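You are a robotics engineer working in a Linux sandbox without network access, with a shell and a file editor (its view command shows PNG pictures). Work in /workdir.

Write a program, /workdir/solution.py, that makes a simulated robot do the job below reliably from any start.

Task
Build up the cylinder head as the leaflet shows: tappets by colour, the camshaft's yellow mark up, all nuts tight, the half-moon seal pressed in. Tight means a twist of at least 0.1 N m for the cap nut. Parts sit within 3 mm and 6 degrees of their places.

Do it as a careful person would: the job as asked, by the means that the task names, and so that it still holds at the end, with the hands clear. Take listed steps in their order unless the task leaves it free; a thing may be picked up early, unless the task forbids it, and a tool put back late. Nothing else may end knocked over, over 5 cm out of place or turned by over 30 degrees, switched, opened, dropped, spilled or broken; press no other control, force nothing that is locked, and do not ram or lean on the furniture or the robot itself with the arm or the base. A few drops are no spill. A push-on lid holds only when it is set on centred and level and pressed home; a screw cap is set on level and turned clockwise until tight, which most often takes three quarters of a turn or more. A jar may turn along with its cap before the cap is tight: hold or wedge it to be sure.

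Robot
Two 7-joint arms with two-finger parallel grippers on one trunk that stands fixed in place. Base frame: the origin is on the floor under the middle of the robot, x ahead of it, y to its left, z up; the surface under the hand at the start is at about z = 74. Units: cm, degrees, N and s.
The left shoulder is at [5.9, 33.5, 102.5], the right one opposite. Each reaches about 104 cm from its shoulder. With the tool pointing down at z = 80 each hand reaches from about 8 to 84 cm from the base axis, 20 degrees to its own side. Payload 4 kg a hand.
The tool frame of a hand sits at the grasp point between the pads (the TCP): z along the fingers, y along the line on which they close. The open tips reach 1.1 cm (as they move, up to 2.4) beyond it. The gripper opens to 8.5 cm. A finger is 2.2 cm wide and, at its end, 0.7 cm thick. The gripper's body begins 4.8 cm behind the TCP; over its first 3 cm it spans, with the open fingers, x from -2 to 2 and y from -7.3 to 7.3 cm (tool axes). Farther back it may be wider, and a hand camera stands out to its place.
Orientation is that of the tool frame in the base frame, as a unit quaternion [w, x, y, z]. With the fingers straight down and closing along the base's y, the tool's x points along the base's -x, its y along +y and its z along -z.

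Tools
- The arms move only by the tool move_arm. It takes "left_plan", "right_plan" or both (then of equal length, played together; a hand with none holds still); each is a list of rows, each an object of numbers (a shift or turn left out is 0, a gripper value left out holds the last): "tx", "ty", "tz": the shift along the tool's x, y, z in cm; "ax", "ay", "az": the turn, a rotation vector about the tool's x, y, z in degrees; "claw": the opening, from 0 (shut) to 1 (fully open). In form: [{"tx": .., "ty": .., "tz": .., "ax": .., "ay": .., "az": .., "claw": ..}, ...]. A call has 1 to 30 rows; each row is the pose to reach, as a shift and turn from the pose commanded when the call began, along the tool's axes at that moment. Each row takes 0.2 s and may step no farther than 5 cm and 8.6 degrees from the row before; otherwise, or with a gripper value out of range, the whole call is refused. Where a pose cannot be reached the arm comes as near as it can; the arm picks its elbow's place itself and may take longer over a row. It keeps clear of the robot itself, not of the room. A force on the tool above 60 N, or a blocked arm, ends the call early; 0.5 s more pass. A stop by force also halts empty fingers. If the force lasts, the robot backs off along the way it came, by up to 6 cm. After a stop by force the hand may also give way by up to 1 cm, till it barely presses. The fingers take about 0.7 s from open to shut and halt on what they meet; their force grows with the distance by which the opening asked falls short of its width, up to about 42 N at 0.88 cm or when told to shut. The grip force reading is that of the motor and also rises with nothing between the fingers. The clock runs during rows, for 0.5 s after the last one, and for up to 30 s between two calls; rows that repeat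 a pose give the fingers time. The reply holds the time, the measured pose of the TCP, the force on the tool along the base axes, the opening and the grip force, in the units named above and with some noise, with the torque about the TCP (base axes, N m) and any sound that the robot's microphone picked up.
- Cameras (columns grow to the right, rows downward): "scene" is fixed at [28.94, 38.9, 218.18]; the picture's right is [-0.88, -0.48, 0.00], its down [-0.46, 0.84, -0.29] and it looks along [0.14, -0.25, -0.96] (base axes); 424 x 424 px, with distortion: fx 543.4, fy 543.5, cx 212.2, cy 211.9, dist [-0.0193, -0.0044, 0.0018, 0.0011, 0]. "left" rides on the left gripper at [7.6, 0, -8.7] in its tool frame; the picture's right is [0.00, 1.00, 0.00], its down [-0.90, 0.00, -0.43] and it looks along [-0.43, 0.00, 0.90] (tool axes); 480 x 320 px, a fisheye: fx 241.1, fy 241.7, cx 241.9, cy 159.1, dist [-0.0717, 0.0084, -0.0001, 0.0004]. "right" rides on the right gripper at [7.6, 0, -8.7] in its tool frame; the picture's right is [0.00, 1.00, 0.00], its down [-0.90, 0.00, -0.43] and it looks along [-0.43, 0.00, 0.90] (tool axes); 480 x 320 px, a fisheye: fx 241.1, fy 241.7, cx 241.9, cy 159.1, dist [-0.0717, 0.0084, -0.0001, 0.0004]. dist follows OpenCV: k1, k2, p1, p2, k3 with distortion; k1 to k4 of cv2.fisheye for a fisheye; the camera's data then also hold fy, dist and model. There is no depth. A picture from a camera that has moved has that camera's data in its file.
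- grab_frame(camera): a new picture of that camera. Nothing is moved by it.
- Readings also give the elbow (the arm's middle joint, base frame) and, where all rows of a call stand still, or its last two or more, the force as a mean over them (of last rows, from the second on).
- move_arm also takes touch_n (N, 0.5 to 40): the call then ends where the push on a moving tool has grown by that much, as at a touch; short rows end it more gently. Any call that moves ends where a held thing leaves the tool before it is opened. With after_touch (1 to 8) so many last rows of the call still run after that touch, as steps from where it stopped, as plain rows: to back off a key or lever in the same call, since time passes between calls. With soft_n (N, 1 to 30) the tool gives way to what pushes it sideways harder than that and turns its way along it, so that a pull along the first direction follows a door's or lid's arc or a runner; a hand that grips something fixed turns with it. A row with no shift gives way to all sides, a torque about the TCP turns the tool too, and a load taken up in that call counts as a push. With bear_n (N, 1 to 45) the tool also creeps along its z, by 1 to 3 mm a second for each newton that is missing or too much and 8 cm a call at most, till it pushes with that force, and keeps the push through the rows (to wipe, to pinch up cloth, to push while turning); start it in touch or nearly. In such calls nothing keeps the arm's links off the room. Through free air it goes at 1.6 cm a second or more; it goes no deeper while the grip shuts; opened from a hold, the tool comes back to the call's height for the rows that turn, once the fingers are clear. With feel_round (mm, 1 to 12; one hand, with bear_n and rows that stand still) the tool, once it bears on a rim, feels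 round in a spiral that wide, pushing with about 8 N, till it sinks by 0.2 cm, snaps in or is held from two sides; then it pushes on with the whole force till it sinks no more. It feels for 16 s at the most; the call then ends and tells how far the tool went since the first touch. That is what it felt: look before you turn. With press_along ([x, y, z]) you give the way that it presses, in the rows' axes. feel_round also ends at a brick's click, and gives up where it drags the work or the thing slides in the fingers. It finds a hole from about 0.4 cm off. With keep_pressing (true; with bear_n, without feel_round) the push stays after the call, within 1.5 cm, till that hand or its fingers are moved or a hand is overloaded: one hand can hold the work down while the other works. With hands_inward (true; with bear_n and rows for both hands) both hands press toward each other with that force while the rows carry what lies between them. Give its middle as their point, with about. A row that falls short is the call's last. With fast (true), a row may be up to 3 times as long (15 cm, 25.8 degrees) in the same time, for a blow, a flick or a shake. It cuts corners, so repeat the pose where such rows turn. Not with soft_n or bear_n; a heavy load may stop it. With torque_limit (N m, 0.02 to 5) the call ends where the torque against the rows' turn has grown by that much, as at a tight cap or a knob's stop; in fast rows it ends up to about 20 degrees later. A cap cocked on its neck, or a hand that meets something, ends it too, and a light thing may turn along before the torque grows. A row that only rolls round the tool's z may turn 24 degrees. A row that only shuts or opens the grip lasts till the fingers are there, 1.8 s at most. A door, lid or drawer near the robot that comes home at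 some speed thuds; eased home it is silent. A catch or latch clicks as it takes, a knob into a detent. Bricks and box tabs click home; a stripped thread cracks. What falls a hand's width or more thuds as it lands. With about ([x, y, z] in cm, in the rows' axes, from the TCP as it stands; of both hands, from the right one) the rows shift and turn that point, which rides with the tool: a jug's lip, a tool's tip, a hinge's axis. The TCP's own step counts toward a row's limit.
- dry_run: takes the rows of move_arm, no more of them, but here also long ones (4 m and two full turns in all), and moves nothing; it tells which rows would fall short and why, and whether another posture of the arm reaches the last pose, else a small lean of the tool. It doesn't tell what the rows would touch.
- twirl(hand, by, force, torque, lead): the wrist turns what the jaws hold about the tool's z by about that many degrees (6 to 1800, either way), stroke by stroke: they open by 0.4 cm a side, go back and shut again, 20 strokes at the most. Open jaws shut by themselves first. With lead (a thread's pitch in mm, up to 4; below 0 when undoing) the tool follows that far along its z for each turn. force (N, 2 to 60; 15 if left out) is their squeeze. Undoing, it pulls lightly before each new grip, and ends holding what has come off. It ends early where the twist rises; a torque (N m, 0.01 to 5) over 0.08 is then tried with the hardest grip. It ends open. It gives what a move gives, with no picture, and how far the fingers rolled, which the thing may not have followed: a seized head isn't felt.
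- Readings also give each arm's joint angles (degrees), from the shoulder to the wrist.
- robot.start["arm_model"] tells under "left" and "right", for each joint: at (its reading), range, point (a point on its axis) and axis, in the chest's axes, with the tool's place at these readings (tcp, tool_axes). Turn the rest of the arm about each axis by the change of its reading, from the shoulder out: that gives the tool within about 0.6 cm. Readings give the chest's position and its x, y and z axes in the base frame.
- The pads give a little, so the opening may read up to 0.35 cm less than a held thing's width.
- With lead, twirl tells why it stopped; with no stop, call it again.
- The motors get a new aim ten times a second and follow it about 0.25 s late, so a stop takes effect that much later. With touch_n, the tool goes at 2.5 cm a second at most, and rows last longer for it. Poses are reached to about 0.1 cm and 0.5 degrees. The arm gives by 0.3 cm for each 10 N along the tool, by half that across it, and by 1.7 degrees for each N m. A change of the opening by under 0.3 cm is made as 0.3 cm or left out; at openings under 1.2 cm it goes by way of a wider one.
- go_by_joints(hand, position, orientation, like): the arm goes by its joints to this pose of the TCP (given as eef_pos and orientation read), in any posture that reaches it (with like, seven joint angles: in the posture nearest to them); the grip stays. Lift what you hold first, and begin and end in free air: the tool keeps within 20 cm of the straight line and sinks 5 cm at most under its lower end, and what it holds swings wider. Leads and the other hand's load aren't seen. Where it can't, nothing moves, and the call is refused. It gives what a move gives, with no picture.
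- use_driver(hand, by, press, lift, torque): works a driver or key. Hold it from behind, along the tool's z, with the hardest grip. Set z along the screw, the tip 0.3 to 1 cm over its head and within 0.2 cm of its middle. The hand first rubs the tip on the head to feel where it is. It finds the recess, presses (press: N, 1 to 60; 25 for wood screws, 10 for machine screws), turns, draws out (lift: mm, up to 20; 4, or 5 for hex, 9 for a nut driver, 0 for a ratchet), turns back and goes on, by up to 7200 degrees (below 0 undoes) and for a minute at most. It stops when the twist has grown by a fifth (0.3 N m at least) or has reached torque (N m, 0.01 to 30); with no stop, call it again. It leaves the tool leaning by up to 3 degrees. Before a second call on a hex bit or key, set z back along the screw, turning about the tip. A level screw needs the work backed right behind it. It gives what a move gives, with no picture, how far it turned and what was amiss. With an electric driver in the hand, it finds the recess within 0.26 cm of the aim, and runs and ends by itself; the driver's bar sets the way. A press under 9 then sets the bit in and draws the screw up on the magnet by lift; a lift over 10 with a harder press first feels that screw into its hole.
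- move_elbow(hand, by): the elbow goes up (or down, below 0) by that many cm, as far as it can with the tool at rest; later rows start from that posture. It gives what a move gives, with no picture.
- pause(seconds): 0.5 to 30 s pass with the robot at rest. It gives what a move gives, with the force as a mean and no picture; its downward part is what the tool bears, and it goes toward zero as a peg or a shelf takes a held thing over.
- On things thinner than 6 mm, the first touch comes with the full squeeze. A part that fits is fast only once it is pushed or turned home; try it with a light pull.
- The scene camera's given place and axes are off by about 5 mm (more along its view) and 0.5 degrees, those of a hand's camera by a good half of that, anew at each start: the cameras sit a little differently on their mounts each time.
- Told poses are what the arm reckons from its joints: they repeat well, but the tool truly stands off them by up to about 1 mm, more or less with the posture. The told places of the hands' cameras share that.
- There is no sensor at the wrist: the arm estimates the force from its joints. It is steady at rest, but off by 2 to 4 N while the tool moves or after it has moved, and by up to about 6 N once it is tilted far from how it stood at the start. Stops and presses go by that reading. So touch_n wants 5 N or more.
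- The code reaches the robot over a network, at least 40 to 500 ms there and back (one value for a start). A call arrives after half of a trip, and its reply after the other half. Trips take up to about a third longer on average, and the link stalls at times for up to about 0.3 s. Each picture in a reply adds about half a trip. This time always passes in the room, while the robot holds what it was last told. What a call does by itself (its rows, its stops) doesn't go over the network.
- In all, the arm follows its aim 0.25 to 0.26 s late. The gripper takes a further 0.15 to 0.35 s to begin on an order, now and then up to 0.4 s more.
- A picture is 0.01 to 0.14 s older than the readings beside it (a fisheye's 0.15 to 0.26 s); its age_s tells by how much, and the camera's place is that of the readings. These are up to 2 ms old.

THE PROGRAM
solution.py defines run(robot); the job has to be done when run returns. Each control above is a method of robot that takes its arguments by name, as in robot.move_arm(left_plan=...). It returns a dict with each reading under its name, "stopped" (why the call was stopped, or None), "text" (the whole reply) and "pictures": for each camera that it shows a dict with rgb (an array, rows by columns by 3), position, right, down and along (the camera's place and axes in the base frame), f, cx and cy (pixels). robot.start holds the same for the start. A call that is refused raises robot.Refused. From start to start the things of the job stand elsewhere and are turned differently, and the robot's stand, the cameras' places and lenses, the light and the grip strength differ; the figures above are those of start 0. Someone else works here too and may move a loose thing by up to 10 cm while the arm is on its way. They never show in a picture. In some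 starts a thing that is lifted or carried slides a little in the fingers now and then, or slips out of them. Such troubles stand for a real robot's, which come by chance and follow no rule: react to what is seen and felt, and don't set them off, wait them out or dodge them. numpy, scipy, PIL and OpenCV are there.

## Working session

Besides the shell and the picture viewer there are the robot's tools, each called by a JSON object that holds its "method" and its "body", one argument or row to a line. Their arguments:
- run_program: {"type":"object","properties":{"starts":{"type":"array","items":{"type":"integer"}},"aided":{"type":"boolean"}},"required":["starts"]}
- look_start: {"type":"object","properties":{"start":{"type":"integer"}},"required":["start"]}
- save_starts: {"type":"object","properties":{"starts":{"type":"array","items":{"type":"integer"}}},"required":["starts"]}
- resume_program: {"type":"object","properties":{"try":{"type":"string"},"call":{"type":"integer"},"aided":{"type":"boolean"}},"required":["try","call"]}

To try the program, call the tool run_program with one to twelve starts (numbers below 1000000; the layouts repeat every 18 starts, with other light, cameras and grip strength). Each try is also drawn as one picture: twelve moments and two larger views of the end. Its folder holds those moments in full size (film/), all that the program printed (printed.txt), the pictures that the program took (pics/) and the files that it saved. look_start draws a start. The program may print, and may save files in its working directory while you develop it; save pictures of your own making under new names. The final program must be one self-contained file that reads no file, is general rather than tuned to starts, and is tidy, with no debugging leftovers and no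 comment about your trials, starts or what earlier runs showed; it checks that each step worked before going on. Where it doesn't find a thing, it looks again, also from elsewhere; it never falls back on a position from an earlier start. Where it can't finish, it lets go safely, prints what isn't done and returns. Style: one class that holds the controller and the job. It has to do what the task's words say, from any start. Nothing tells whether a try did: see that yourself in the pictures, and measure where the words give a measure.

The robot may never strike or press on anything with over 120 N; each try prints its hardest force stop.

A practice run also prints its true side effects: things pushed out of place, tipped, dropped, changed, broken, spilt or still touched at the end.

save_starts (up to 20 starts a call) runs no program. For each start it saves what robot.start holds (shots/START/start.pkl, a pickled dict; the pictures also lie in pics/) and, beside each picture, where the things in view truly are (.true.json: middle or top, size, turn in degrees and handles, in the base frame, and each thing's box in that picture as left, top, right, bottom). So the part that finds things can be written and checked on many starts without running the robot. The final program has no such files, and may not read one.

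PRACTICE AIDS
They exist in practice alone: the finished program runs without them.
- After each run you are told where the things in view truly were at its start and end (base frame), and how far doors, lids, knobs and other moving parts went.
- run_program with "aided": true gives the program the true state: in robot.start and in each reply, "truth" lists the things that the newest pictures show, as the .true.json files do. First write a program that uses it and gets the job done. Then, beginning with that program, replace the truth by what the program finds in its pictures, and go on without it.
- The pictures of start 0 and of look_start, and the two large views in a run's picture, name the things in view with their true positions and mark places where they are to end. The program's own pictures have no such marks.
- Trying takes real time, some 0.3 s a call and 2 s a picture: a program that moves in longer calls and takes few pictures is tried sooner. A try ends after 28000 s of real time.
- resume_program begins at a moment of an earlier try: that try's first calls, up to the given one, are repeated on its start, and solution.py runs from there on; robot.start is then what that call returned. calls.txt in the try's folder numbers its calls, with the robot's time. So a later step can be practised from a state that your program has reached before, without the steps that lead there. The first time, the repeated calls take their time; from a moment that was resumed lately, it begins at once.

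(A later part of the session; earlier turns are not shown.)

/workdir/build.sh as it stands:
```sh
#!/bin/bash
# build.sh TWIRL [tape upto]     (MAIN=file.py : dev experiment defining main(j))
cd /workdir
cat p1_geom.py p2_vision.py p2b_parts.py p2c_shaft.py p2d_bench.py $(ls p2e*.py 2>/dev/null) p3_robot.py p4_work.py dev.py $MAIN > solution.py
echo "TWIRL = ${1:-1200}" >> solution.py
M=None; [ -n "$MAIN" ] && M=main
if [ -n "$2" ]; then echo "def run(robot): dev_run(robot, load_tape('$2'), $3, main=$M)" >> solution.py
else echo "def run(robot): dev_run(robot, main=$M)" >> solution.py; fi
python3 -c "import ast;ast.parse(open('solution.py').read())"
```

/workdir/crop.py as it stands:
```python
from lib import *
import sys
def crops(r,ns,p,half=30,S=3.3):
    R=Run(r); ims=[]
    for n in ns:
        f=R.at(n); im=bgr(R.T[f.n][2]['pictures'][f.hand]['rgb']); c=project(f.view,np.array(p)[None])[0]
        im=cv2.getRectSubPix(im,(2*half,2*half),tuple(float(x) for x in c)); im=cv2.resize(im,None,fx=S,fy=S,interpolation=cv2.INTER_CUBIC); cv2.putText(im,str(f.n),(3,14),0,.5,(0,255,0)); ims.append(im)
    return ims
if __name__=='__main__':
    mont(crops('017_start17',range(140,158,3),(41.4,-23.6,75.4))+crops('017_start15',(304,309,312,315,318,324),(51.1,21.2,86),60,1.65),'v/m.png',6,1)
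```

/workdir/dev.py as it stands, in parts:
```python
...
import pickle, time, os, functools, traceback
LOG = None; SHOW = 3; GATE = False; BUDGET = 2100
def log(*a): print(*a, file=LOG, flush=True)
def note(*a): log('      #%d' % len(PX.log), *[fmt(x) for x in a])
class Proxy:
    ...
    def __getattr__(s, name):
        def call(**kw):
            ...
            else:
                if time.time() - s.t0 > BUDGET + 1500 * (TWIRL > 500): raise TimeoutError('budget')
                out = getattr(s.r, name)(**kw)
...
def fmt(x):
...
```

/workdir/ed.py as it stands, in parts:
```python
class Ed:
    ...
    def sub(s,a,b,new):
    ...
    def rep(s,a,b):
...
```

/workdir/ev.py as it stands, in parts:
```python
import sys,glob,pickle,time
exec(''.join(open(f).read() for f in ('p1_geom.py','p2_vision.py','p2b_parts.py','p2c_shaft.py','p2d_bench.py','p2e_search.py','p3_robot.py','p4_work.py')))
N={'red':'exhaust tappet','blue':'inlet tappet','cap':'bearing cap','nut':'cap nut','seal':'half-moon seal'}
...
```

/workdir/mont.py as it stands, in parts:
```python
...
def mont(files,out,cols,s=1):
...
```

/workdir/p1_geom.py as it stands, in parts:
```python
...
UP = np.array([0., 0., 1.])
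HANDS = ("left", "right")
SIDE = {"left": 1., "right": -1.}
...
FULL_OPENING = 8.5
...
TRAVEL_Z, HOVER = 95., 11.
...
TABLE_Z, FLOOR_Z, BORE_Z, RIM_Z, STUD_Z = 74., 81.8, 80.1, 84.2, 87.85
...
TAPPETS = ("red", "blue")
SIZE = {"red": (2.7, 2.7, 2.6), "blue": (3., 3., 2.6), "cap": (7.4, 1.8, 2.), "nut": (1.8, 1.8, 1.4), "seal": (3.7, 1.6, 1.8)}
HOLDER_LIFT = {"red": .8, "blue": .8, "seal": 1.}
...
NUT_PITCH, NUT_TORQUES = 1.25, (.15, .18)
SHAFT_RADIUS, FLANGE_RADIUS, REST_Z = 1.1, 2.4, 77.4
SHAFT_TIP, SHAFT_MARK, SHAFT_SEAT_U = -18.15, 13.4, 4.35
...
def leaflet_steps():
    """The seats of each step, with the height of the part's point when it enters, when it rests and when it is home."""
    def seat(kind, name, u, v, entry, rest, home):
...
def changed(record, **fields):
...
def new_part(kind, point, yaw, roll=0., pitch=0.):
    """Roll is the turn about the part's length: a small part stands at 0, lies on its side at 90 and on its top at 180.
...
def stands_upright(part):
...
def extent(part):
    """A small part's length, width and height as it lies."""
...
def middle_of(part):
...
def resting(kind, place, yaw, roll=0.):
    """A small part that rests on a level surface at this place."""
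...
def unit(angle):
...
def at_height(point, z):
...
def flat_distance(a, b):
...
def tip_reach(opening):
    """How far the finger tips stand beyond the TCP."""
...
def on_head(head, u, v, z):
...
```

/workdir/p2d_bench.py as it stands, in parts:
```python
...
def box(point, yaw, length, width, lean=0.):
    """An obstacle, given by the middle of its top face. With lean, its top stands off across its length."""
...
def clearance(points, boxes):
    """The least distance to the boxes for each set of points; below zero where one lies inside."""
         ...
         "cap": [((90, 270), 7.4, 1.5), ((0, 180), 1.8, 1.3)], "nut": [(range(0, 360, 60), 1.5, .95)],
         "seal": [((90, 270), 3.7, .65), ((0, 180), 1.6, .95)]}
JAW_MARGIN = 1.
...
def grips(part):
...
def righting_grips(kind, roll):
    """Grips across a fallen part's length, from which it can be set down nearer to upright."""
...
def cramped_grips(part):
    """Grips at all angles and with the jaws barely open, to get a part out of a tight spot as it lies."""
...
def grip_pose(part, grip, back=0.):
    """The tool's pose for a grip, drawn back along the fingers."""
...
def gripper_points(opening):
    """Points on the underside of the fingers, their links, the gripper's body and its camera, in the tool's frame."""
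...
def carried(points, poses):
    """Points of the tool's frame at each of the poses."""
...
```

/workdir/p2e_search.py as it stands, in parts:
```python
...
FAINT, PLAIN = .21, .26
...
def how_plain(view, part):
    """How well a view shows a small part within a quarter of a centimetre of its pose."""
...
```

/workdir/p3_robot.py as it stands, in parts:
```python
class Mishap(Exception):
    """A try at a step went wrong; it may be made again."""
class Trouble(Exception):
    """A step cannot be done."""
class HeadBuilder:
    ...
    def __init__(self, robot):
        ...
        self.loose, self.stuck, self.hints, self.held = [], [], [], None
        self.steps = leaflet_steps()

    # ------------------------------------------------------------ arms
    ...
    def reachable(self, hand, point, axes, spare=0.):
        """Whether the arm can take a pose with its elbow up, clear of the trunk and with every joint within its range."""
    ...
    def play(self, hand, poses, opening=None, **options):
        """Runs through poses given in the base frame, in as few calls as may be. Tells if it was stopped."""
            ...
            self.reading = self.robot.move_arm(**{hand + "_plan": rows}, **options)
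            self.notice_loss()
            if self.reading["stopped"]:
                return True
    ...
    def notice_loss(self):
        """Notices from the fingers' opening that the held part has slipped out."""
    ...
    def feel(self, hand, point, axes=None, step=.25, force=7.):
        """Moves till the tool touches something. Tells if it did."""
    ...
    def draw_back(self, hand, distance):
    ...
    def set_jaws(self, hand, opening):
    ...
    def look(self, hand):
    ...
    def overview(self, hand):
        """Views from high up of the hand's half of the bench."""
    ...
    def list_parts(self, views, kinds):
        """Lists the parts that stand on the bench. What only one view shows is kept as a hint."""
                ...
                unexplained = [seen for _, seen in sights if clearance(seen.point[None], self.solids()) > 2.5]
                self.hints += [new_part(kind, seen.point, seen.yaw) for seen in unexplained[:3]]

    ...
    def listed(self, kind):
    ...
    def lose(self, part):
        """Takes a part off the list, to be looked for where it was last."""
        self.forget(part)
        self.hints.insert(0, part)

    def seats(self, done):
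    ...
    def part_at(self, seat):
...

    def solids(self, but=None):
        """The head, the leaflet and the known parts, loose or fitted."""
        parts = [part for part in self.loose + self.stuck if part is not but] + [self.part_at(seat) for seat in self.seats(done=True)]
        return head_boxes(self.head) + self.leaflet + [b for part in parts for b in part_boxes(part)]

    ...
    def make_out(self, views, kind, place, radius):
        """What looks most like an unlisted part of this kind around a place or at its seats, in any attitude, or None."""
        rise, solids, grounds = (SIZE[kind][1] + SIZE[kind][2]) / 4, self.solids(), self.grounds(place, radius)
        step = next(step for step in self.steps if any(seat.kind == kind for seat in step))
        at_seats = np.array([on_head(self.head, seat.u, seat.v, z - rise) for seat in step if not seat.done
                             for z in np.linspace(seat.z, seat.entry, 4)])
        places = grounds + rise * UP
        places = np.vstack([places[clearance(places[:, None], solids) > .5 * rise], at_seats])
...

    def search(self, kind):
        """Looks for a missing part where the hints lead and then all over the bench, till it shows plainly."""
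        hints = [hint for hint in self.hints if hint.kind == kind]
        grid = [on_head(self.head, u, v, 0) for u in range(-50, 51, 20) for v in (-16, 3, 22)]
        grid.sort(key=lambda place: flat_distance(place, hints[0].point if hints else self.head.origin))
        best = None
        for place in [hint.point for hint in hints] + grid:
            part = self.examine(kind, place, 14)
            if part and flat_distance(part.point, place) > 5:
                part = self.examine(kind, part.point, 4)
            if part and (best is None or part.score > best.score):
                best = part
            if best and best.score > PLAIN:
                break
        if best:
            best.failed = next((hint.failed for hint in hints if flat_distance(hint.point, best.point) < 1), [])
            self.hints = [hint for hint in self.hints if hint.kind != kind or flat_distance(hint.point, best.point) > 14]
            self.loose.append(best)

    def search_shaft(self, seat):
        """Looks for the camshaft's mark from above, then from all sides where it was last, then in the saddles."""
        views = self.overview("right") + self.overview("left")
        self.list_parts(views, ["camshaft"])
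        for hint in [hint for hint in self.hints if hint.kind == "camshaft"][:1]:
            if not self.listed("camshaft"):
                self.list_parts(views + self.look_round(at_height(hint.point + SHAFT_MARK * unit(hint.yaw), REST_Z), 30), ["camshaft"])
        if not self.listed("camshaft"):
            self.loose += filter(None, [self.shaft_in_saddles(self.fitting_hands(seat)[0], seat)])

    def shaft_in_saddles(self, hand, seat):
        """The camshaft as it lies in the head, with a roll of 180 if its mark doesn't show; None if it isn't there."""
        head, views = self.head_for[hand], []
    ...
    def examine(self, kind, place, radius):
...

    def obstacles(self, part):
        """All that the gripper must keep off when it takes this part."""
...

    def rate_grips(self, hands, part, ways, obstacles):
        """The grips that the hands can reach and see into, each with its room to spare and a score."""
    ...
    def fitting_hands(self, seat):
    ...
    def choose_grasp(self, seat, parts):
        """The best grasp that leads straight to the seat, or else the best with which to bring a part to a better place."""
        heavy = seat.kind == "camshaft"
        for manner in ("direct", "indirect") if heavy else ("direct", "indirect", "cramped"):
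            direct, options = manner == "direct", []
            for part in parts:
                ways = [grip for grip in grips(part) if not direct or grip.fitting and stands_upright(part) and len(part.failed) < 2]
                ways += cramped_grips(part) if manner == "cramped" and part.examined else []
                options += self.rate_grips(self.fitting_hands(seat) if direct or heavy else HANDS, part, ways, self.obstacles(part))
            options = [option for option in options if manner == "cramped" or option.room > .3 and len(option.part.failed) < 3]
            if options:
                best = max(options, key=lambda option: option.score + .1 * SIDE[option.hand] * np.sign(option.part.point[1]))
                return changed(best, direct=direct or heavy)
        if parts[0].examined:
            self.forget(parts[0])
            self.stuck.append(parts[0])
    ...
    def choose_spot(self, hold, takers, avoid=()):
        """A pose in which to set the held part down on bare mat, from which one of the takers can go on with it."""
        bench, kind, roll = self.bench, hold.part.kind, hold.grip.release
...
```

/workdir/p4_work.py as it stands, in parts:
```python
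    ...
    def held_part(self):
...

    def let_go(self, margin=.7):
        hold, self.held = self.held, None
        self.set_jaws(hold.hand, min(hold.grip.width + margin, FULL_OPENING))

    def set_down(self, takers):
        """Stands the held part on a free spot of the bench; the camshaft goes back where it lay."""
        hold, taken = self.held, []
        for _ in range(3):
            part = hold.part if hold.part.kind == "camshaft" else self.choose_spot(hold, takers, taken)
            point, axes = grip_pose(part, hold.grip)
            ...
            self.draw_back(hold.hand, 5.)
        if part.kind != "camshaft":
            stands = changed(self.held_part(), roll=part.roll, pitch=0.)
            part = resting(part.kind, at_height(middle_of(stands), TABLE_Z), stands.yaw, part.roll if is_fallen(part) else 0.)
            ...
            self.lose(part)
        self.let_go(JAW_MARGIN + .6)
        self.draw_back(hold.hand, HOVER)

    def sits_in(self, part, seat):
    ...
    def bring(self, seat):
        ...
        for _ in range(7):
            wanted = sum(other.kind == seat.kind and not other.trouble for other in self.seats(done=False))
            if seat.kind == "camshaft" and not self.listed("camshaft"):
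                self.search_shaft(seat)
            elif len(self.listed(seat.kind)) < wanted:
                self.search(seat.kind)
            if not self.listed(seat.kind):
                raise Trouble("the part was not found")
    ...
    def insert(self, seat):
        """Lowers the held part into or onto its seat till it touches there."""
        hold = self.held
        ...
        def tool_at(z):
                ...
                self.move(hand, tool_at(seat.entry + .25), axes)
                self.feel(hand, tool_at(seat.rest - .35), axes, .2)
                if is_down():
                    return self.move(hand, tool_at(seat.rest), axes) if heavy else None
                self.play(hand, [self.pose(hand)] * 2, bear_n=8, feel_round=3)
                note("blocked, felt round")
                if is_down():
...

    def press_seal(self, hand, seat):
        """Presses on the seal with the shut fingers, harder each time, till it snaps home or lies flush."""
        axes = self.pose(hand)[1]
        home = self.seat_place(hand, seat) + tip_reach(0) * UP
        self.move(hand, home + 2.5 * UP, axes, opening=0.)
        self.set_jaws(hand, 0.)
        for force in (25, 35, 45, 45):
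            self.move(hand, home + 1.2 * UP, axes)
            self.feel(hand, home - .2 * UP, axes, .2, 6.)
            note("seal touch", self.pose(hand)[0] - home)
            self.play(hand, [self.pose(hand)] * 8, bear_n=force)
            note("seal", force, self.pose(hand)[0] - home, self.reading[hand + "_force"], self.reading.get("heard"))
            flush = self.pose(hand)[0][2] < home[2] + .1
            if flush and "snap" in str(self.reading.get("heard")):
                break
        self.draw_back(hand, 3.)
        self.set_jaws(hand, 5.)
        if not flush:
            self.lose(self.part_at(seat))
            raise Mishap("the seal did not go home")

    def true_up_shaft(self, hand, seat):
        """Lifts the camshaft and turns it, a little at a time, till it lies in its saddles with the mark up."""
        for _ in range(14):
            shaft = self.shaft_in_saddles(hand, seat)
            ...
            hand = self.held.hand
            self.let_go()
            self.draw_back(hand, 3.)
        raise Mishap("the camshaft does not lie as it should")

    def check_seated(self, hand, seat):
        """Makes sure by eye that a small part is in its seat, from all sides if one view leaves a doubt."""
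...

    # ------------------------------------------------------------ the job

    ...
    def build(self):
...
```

```bash
cd /workdir; grep -e '^\[6[0-5][0-9]-' runs/017_start5/log.txt | cut -c1-290; mkdir -p states; cat > st.py <<'E'
# st.py run n [n...] : replay a run with its own program and store the builder's state before call n ; load(run,n) gives it with the current build
import sys,os,pickle
def load(run,n):
    g={}; exec(open('/workdir/solution.py').read(),g); g['LOG']=sys.stdout; g['PX']=g['Record'](log=[],t=0)
    j=object.__new__(g['HeadBuilder']); vars(j).update(pickle.load(open(f'/workdir/states/{run}_{n}.pkl','rb'))); return j,g
if __name__=='__main__':
    RUN=sys.argv[1]; NS=[int(a) for a in sys.argv[2:]]
    os.makedirs('/tmp/rp',exist_ok=True); os.chdir('/tmp/rp'); exec(open(f'/workdir/runs/{RUN}/solution.py').read())
    LOG=open('log.txt','w')
    class R: Refused=RuntimeError
    class P2(Proxy):
        def __getattr__(s,name):
            if len(s.log) in NS:
                pickle.dump({k:v for k,v in vars(j).items() if k!='robot'},open(f'/workdir/states/{RUN}_{len(s.log)}.pkl','wb'))
                if len(s.log)==max(NS): os._exit(0)
            return Proxy.__getattr__(s,name)
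    PX=P2(R(),load_tape(RUN),10**9); j=HeadBuilder(PX); j.survey(); j.assemble()
E
export OMP_NUM_THREADS=1; (time python3 st.py 017_start5 655) 2>&1 | grep -v -e user -e sys & python3 st.py 017_start12 233; wait; ls states
```

```text
[610-610 t988] approach [nut 4] -> {right {nut [57.58,-21.98,74.9] yaw=-107.2 roll=90 score=0.47} grip(-27,w2.4,c0.05)>90 room=1.24 score=1.05 direct=False}
[611-618 t997] pick [{right {nut [57.58,-21.98,74.9] yaw=-107.2 roll=90 score=0.47} grip(-27,w2.4,c0.05)>90 room=1.24 score=1.05 direct=False}] -> None
[620-619 t1000] choose_spot [{right {nut [57.58,-21.98,74.9] yaw=-107.2 roll=90 score=0.47} grip(-27,w2.4,c0.05)>90 offset=[-0.54,0.49,2.25] opening=2.04},[left,right],[]] -> {nut [57.02,-31.7,74.9] yaw=1.86 roll=90}
[644-644 t1052] approach [nut 4] -> {right {nut [57.05,-31.62,74.9] yaw=2.18 roll=90 score=0.49} grip(-90,w2.0,c0.10) room=3.08 score=0.99 direct=False}
[645-652 t1061] pick [{right {nut [57.05,-31.62,74.9] yaw=2.18 roll=90 score=0.49} grip(-90,w2.0,c0.10) room=3.08 score=0.99 direct=False}] -> None
[654-653 t1063] choose_spot [{right {nut [57.05,-31.62,74.9] yaw=2.18 roll=90 score=0.49} grip(-90,w2.0,c0.10) offset=[1.0,-0.0,1.44] opening=1.63},[left,right],[]] RAISED Trouble('there is no free spot on the bench')
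[655-654 t1079] choose_spot [{right {nut [57.05,-31.62,74.9] yaw=2.18 roll=90 score=0.49} grip(-90,w2.0,c0.10) offset=[1.0,-0.0,1.44] opening=1.63},[left,right],[]] RAISED Trouble('there is no free spot on the bench')
[655-658 t1104] approach [nut 5] -> {right {nut [33.14,-20.83,75.4] yaw=22.76} grip(0,w1.5,c0.10) room=1.23 score=1.1 direct=False}
[659-666 t1112] pick [{right {nut [33.12,-20.87,75.4] yaw=22.99} grip(0,w1.5,c0.10) room=1.23 score=1.1 direct=False}] -> None
[655-696 t1162] fit [nut 5] -> None

real	0m55.220s
017_start12_233.pkl
017_start5_655.pkl
```

```bash
cd /workdir; cat > a.py <<'E'
from st import load
j,g=load('017_start5',655); globals().update(g); np.set_printoptions(precision=2,suppress=True)
h=j.held; part=resting('nut',np.array([57,-40,74.]),0,0)
for gr in righting_grips('nut',90):
    pose=grip_pose(resting('nut',np.array([57,-40,74.]),0,gr.release),gr); lie=grip_pose(resting('nut',np.array([57,-40,74.]),0,90),gr)
    print(fmt(gr),'lowest at release gap/closed',[round(carried(gripper_points(o),[pose])[0][:,2].min()-74,2) for o in (gr.gap,1.6)],'at pick',round(carried(gripper_points(1.6),[lie])[0][:,2].min()-74,2))
for k in ('red','blue','cap','seal','nut'):
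  for roll in (90,180):
    print(k,roll,[(gr.release,round(carried(gripper_points(gr.gap),[grip_pose(resting(k,np.array([57,-40,74.]),0,gr.release),gr)])[0][:,2].min()-74,2),round(carried(gripper_points(gr.gap),[grip_pose(resting(k,np.array([57,-40,74.]),0,roll),gr)])[0][:,2].min()-74,2)) for gr in righting_grips(k,roll)][:4])
j,g=load('017_start12',233); globals().update(g)
p=j.listed('camshaft')[0]; seat=j.steps[1][0]; print(j.fitting_hands(seat),fmt(j.holders))
for gr in grips(p):
    pose=grip_pose(p,gr); P=carried(gripper_points(gr.gap),[pose])
    print([ (h,[j.reachable(h,pose[0]+b*UP,pose[1],.5) for b in (0,11)]) for h in HANDS],sorted((round(float(clearance(P,[b])[0]),2),fmt(b.point)) for b in j.obstacles(p))[:2])
E
python3 a.py | sed 's/np.float64//g'; python3 -c "
from crop import *
mont(crops('017_start12',(6,45,240,259),(28,8,76),130,1.2),'v/m.png',4,1)"
```

```text
grip(89,w2.0,c0.31)>15 lowest at release gap/closed [(-0.65), (-0.69)] at pick 0.12
grip(89,w2.0,c0.10) lowest at release gap/closed [(-0.81), (-0.86)] at pick 0.12
grip(-90,w2.0,c0.31)>15 lowest at release gap/closed [(-0.65), (-0.69)] at pick 0.12
grip(-90,w2.0,c0.10) lowest at release gap/closed [(-0.81), (-0.86)] at pick 0.12
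red 90 [(15, (0.01), (0.57)), (0, (-0.3), (0.52)), (15, (0.01), (0.57)), (0, (-0.3), (0.52))]
red 180 [(90, (-0.25), (0.47)), (-90, (-0.25), (0.47)), (-90, (-0.25), (0.47)), (90, (-0.25), (0.47))]
blue 90 [(15, (0.05), (0.73)), (0, (-0.29), (0.68)), (15, (0.05), (0.73)), (0, (-0.29), (0.68))]
blue 180 [(90, (-0.09), (0.48)), (-90, (-0.09), (0.48)), (-90, (-0.09), (0.48)), (90, (-0.09), (0.48))]
cap 90 [(15, (-0.38), (0.49)), (0, (-0.54), (0.44)), (15, (-0.13), (0.49)), (0, (-0.29), (0.44))]
cap 180 [(90, (-0.72), (0.44)), (-90, (-0.47), (0.44)), (-90, (-0.72), (0.44)), (90, (-0.47), (0.44))]
seal 90 [(15, (-0.05), (0.28)), (0, (-0.16), (0.25)), (15, (-0.05), (0.28)), (0, (-0.16), (0.25))]
seal 180 [(90, (-0.39), (0.25)), (-90, (-0.39), (0.25)), (-90, (-0.39), (0.25)), (90, (-0.39), (0.25))]
nut 90 [(15, (-0.65), (0.18)), (0, (-0.81), (0.17)), (15, (-0.65), (0.18)), (0, (-0.81), (0.17))]
nut 180 [(90, (-0.44), (0.17)), (-90, (-0.44), (0.17)), (-90, (-0.44), (0.17)), (90, (-0.44), (0.17))]
['left', 'right'] [{[41.49,-37.31,76.2] yaw=82.87 half=[2.22,2.56] lean=0.0},{[30.67,3.43,76.2] yaw=85.6 half=[10.6,4.5] lean=0.0},{[50.39,34.09,76.2] yaw=85.6 half=[8.81,6.01] lean=0.0},{[88.97,63.42,76.2] yaw=71.57 half=[2.09,0.59] lean=0.0}]
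[('left', [True, True]), ('right', [False, False])] [(-1.11, '[30.67,3.43,76.2]'), (9.14, '[48.63,12.51,77.5]')]
[('left', [True, True]), ('right', [False, False])] [(-1.11, '[30.67,3.43,76.2]'), (9.14, '[48.63,12.51,77.5]')]
```

View /workdir/v/m.png

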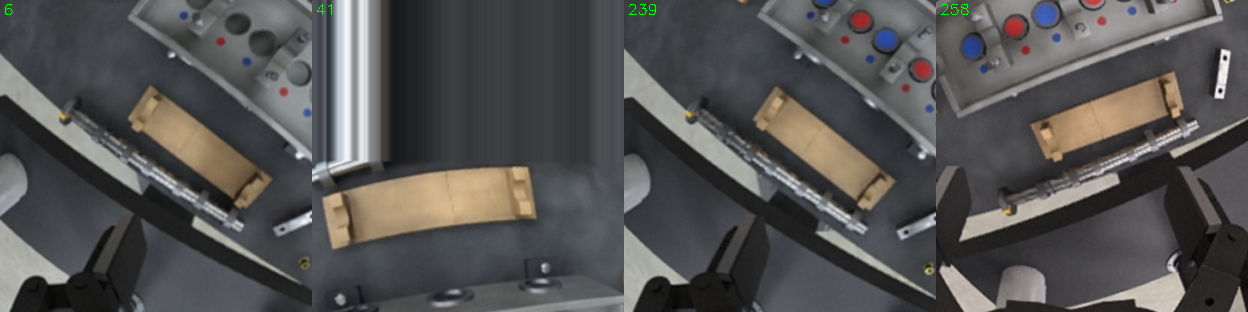

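```bash
cd /workdir; grep -h -o 'heard .*' runs/01*/log.txt | sort | uniq -c; cat ed.py; python3 -c "
from truth import truth
for s in range(18):
  for t in truth(s):
    if 'seal' in t['name'] and 'stand' not in t['name']: print(s,t['centre'][2],t['size'],t.get('tilt'),end='; ')
"; mkdir -p old/v2; cp p*.py dev.py old/v2/
```

```text
     29 heard None
     14 heard snap
     25 heard thud
      1 heard thud, thud
      1 heard thud, thud, thud
class Ed:
    def __init__(s,p): s.p=p; s.s=open(p).read()
    def sub(s,a,b,new):
        i=s.s.index(a); j=s.s.index(b,i) if b else len(s.s); s.s=s.s[:i]+new+s.s[j:]; return s.save()
    def rep(s,a,b):
        assert a in s.s,a
        s.s=s.s.replace(a,b); return s.save()
    def save(s): open(s.p,'w').write(s.s); return s
13 74.9 [1.6, 3.8, 1.9] 0; 14 75.9 [1.6, 3.8, 1.9] 2; 
```

```bash
cd /workdir; cat > e.py <<'E'
from ed import Ed
Ed('p1_geom.py').rep('"seal": (3.7, 1.6, 1.8)}','"seal": (3.8, 1.6, 1.9)}')
Ed('p2d_bench.py').rep('[((90, 270), 3.7, .65)','[((90, 270), 3.8, .65)')
e=Ed('p3_robot.py')
e.rep('''        self.steps = leaflet_steps()
''','''        self.steps, self.snapped = leaflet_steps(), False
''')
e.rep('''            self.notice_loss()
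            if self.reading["stopped"]:''','''            self.snapped |= "snap" in str(self.reading.get("heard"))
            self.notice_loss()
            if self.reading["stopped"]:''')
e.rep('''                self.hints += [new_part(kind, seen.point, seen.yaw) for seen in unexplained[:3]]''',
'''                self.hints += [changed(new_part(kind, seen.point, seen.yaw), followed=False) for seen in unexplained[:3]]''')
e.rep('''        self.hints.insert(0, part)
''','''        self.hints.insert(0, changed(part, followed=False))
''')
e.rep('''    def solids(self, but=None):
        """The head, the leaflet and the known parts, loose or fitted."""
        parts = [part for part in self.loose + self.stuck if part is not but] + [self.part_at(seat) for seat in self.seats(done=True)]
''','''    def solids(self, but=()):
        """The head, the leaflet and the known parts, loose or fitted."""
        parts = [part for part in self.loose + self.stuck if all(part is not other for other in but)]
        parts += [self.part_at(seat) for seat in self.seats(done=True)]
''')
e.rep('''        rise, solids, grounds = (SIZE[kind][1] + SIZE[kind][2]) / 4, self.solids(), self.grounds(place, radius)
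        step = next(step for step in self.steps if any(seat.kind == kind for seat in step))
''','''        step = next(step for step in self.steps if any(seat.kind == kind for seat in step))
        solids = self.solids(but=[part for part in self.loose if part.kind in set(SIZE) - {seat.kind for seat in step}])
        rise, grounds = (SIZE[kind][1] + SIZE[kind][2]) / 4, self.grounds(place, radius)
''')
e.sub('    def search(self, kind):','    def search_shaft','''    def search(self, kind):
        """Follows the hints to missing parts. With none in sight then, it looks over the bench from above and at last from close by."""
        wanted = sum(seat.kind == kind and not seat.trouble for seat in self.seats(done=False))
        hints = [hint for hint in self.hints if hint.kind == kind]
        for hint in hints:
            if len(self.listed(kind)) < wanted and not hint.followed:
                self.comb(kind, [hint.point], PLAIN)
                hint.followed = True
        if not self.listed(kind):
            self.list_parts(self.overview("right") + self.overview("left"), [kind])
        if not self.listed(kind):
            grid = [on_head(self.head, u, v, 0) for u in range(-50, 51, 20) for v in (-16, 3, 22)]
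            self.comb(kind, sorted(grid, key=lambda place: flat_distance(place, hints[0].point if hints else self.head.origin)), FAINT)

    def comb(self, kind, places, least):
        """Examines one place after another till a part shows plainly, and lists the best find."""
        best = Record(score=least)
        for place in places:
            part = self.examine(kind, place, 14)
            if part and flat_distance(part.point, place) > 5:
                part = self.examine(kind, part.point, 4)
            best = part if part and part.score > best.score else best
            if best.score > PLAIN:
                break
        if best.score > least:
            for knocked_away in [part for part in self.loose if flat_distance(part.point, best.point) < 1.5 and part.kind in SIZE]:
                self.lose(knocked_away)
            best.failed = next((hint.failed for hint in self.hints if hint.kind == kind and flat_distance(hint.point, best.point) < 1), [])
            self.loose.append(best)

''')
e.sub('    def obstacles(self, part):','    def rate_grips','''    def holders_around(self, part):
        """The wooden holders, as far as the gripper must keep off them when it takes this part."""
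        raised = part.kind == "camshaft" or middle_of(part)[2] - extent(part)[2] / 2 > TABLE_Z + .5
        holders = [b for b in self.holders if clearance(at_height(part.point, TABLE_Z)[None], [b]) > (.5 if raised else -1.3)]
        if part.kind == "seal" and stands_upright(part) and len(holders) < len(self.holders):
            holders.append(box(part.point - .1 * UP, part.yaw, 5.5, .4))
        return holders

''')
e.sub('''        heavy = seat.kind == "camshaft"
        for manner in''','        if parts[0].examined:','''        heavy = seat.kind == "camshaft"
        for manner in ("direct", "indirect", "cramped", "by feel"):
            direct, roomy, options = manner == "direct", manner in ("direct", "indirect"), []
            for part in parts:
                ways = [grip for grip in grips(part) if not direct or grip.fitting and stands_upright(part) and len(part.failed) < 2]
                ways += cramped_grips(part) if part.examined and not roomy and not heavy else []
                obstacles = self.solids(but=[part]) + ([] if manner == "by feel" and (part.examined or heavy) else self.holders_around(part))
                options += self.rate_grips(self.fitting_hands(seat) if direct or heavy else HANDS, part, ways, obstacles)
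            options = [option for option in options if not roomy or option.room > .3 and len(option.part.failed) < 3]
            if options:
                best = max(options, key=lambda option: option.score + .1 * SIDE[option.hand] * np.sign(option.part.point[1]))
                return changed(best, direct=direct or heavy)
''')
e.rep('''                if any(option.room > 1 for option in self.rate_grips([hold.hand], part, [hold.grip], obstacles)) and \\
                        any(option.room > 1 for option in self.rate_grips(near, settled, onward, obstacles)):
                    return part
        raise Trouble("there is no free spot on the bench")''','''                arriving = self.rate_grips([hold.hand], changed(part, point=part.point + UP), [hold.grip], obstacles)
                if arriving and arriving[0].room > 1 and any(way.room > 1 for way in self.rate_grips(near, settled, onward, obstacles)):
                    return part''')
e.rep('from which one of the takers can go on with it."""','from which one of the takers can go on with it; or None."""')
e=Ed('p4_work.py')
e.rep('''"""Stands the held part on a free spot of the bench; the camshaft goes back where it lay."""''','''"""Stands the held part on a free spot of the bench. The camshaft, or a part with no such spot, goes back where it lay."""''')
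e.rep('''else self.choose_spot(hold, takers, taken)''','''else self.choose_spot(hold, takers, taken) or hold.part''')
e.rep('''        if part.kind != "camshaft":
            stands''','''        if part is not hold.part:
            stands''')
e.rep('''            wanted = sum(other.kind == seat.kind and not other.trouble for other in self.seats(done=False))
            if seat.kind == "camshaft" and not self.listed("camshaft"):
                self.search_shaft(seat)
            elif len(self.listed(seat.kind)) < wanted:
                self.search(seat.kind)
''','''            if seat.kind != "camshaft":
                self.search(seat.kind)
            elif not self.listed("camshaft"):
                self.search_shaft(seat)
''')
e.rep('''                self.feel(hand, tool_at(seat.rest - .35), axes, .2)
''','''                self.feel(hand, tool_at(seat.rest - .35), axes, .2)
                if seat.kind == "seal":
                    note("seal down", self.held_part().point - at_height(place, seat.rest))
                    self.play(hand, [(at_height(tool_at(0), self.pose(hand)[0][2]) + shift * axes[:, 0], axes) for shift in WIGGLE], bear_n=6)
''')
e.rep('''"""Lowers the held part into or onto its seat till it touches there."""''','''"""Lowers the held part into or onto its seat till it touches there. The seal is wiggled so that its groove takes the wall."""''')
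e.sub('    def press_seal','    def true_up_shaft','''    def press_seal(self, hand, seat):
        """Levels the seal gently with a finger on each end. Only once it lies low is it pressed hard, till it snaps home."""
        axes, place = self.pose(hand)[1], self.seat_place(hand, seat)

        def press(opening, force, shifts=(0,) * 8):
            home = place + tip_reach(opening) * UP
            self.set_jaws(hand, opening)
            self.feel(hand, home - .2 * UP, axes, .25, 6.)
            touch = self.pose(hand)[0] - home
            self.play(hand, [(self.pose(hand)[0] + shift * axes[:, 0], axes) for shift in shifts], bear_n=force)
            height = self.pose(hand)[0][2] - home[2]
            note("seal", force, touch, height, self.reading[hand + "_force"], self.reading.get("heard"))
            self.draw_back(hand, 2.5)
            return height

        if any(press(2.4, force, shifts) < .25 for force, shifts in ((8, (0,) * 5), (10, 2 * WIGGLE), (15, 3 * WIGGLE))):
            for force in (25, 35, 45, 45):
                flush = press(1.3, force) < .12
                if flush and self.snapped:
                    return
        self.lose(self.part_at(seat))
        raise Mishap("the seal did not go home")

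''')
e.sub('    def check_seated','    # ------------------------------------------------------------ the job','''    def leave_seated(self, seat):
        """Lets go of a tappet or cap and makes sure that it stays in its seat: by eye, or by touch if that leaves a doubt."""
        hold, pose = self.held, self.pose(self.held.hand)
        hand, part = hold.hand, changed(self.part_at(seat), point=self.seat_place(hold.hand, seat))
        self.let_go()
        plainness = how_plain(self.look(hand), part)
        note("seated" if plainness > FAINT else "NOTE seated", seat.kind, plainness)
        if plainness < FAINT:
            self.feel(hand, *pose)
            self.held = hold
            self.set_jaws(hand, 0.)
            self.let_go()

    def fit(self, seat):
        self.bring(seat)
        hand = self.held.hand
        if seat.kind == "nut":
            self.tighten(hand, seat)
            self.draw_back(hand, 3.)
        elif seat.kind == "camshaft":
            self.let_go()
            self.true_up_shaft(hand, seat)
        elif seat.kind == "seal":
            self.let_go()
            self.press_seal(hand, seat)
        else:
            self.leave_seated(seat)

''')
e.rep('''    def let_go(self, margin=.7):
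        hold, self.held = self.held, None
        self.set_jaws(hold.hand, min(hold.grip.width + margin, FULL_OPENING))
''','''    def let_go(self, margin=.7, distance=3.):
        hold, self.held = self.held, None
        self.set_jaws(hold.hand, min(hold.grip.width + margin, FULL_OPENING))
        self.draw_back(hold.hand, distance)
''')
e.rep('''        self.let_go(JAW_MARGIN + .6)
        self.draw_back(hold.hand, HOVER)
''','''        self.let_go(JAW_MARGIN + .6, HOVER)
''')
e.rep('''            self.let_go()
            self.draw_back(hand, 3.)
''','''            self.let_go()
''')
Ed('p1_geom.py').rep('''SHAFT_RADIUS, FLANGE''','''WIGGLE = np.array([.1, .2, .1, -.1, -.25, -.1, .1, .25, .1, -.1, 0, 0])
SHAFT_RADIUS, FLANGE''')
E
python3 e.py; grep -n 'but=\|obstacles(' p*.py; cat x_drop.py
```

```text
p3_robot.py:296:    def solids(self, but=()):
p3_robot.py:314:        solids = self.solids(but=[part for part in self.loose if part.kind in set(SIZE) - {seat.kind for seat in step}])
p3_robot.py:463:                obstacles = self.solids(but=[part]) + ([] if manner == "by feel" and (part.examined or heavy) else self.holders_around(part))
def main(j):
    rng = np.random.default_rng(int(abs(j.robot.start['left_eef_pos'][0]) * 1000))
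    dropped = set(); old = j.route; oldfit = j.fit; cur = []
    def fit(seat): cur[:] = [seat]; oldfit(seat)
    j.fit = fit
    def route(hand, *a):
        poses = old(hand, *a); seat = cur[0] if cur else None
        if j.held and seat.name not in dropped and seat.kind in DROP:
            dropped.add(seat.name); k = int(rng.integers(0, max(1, int(len(poses) * .8) - 2))); start, axes = j.pose(hand); rows = []
            for n, (point, target) in enumerate(poses[:min(k + 4, 22)]):
                row = dict(zip(("tx", "ty", "tz", "ax", "ay", "az"), np.r_[axes.T @ (point - start), turn_of(axes.T @ target)].tolist())); rows.append(row)
            for row in rows[-4:]: row['claw'] = min((j.held.opening + 1.) / 8.5, 1)
            j.reading = j.robot.move_arm(**{hand + '_plan': rows}); note('NOTE drop', seat.name, j.pose(hand)[0])
            j.lose(j.held_part()); j.held = None
            raise Mishap('dropped')
        return poses
    j.route = route
    oldmo = j.make_out
    def mo(views, kind, place, radius):
        r = oldmo(views, kind, place, radius)
        N = {'red': 'exhaust tappet', 'blue': 'inlet tappet', 'cap': 'bearing cap', 'nut': 'cap nut', 'seal': 'half-moon seal', 'camshaft': 'camshaft'}[kind]
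        tr = {tuple(t['centre']): t for e in PX.log[-14:] for t in e[2].get('truth', []) if t['name'] == N and clearance(np.array([t['centre']]), j.solids()[18:]) > 0}
        note('TRUTH', [(t['centre'], t['yaw'], t['tilt']) for t in tr.values()], r and middle_of(r))
        return r
    j.make_out = mo
    j.build()
DROP = ('red', 'blue', 'cap', 'nut', 'seal')
```

```bash
cd /workdir; cat > e.py <<'E'
from ed import Ed
e=Ed('p4_work.py')
e.rep('''        if any(press(2.4, force, shifts) < .25 for force, shifts in ((8, (0,) * 5), (10, 2 * WIGGLE), (15, 3 * WIGGLE))):
            for force in (25, 35, 45, 45):
                flush = press(1.3, force) < .12
                if flush and self.snapped:
                    return
''','''        if any(press(2.4, force, shifts) < .25 for force, shifts in ((8, (0,) * 5), (10, 2 * WIGGLE), (15, 3 * WIGGLE))):
            for force in (25, 35, 44, 45):
                if press(1.3, force) < .12 and (self.snapped or force == 45):
                    return
''')
E
python3 e.py
python3 - <<'E'
s=open('/workdir/x_drop.py').read()
s=s.replace("    j.build()\n","""    global DROP
    k = int(rng.integers(0, 1000)); DROP = ('camshaft',) if k % 4 else ()
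    du = (0, .15, -.15, .25, -.25)[k % 5]; note('NOTE du', du)
    oldsp = j.seat_place
    j.seat_place = lambda hand, seat, view=None: oldsp(hand, seat, view) + (du * unit(j.head.yaw + 90) if seat.kind == 'seal' and view else 0)
    j.steps = [j.steps[4], j.steps[1]] + ([] if DROP else [j.steps[2][:1], j.steps[3][:2]])
    j.build()
""")
open('/workdir/x_seal.py','w').write(s)
E
sed -i 's/BUDGET + 1500 \* (TWIRL > 500)/BUDGET/' dev.py; sed -i 's/BUDGET = 2100/BUDGET = 1500/' dev.py
MAIN=x_seal.py ./build.sh 1200
```

```text
(no output)
```

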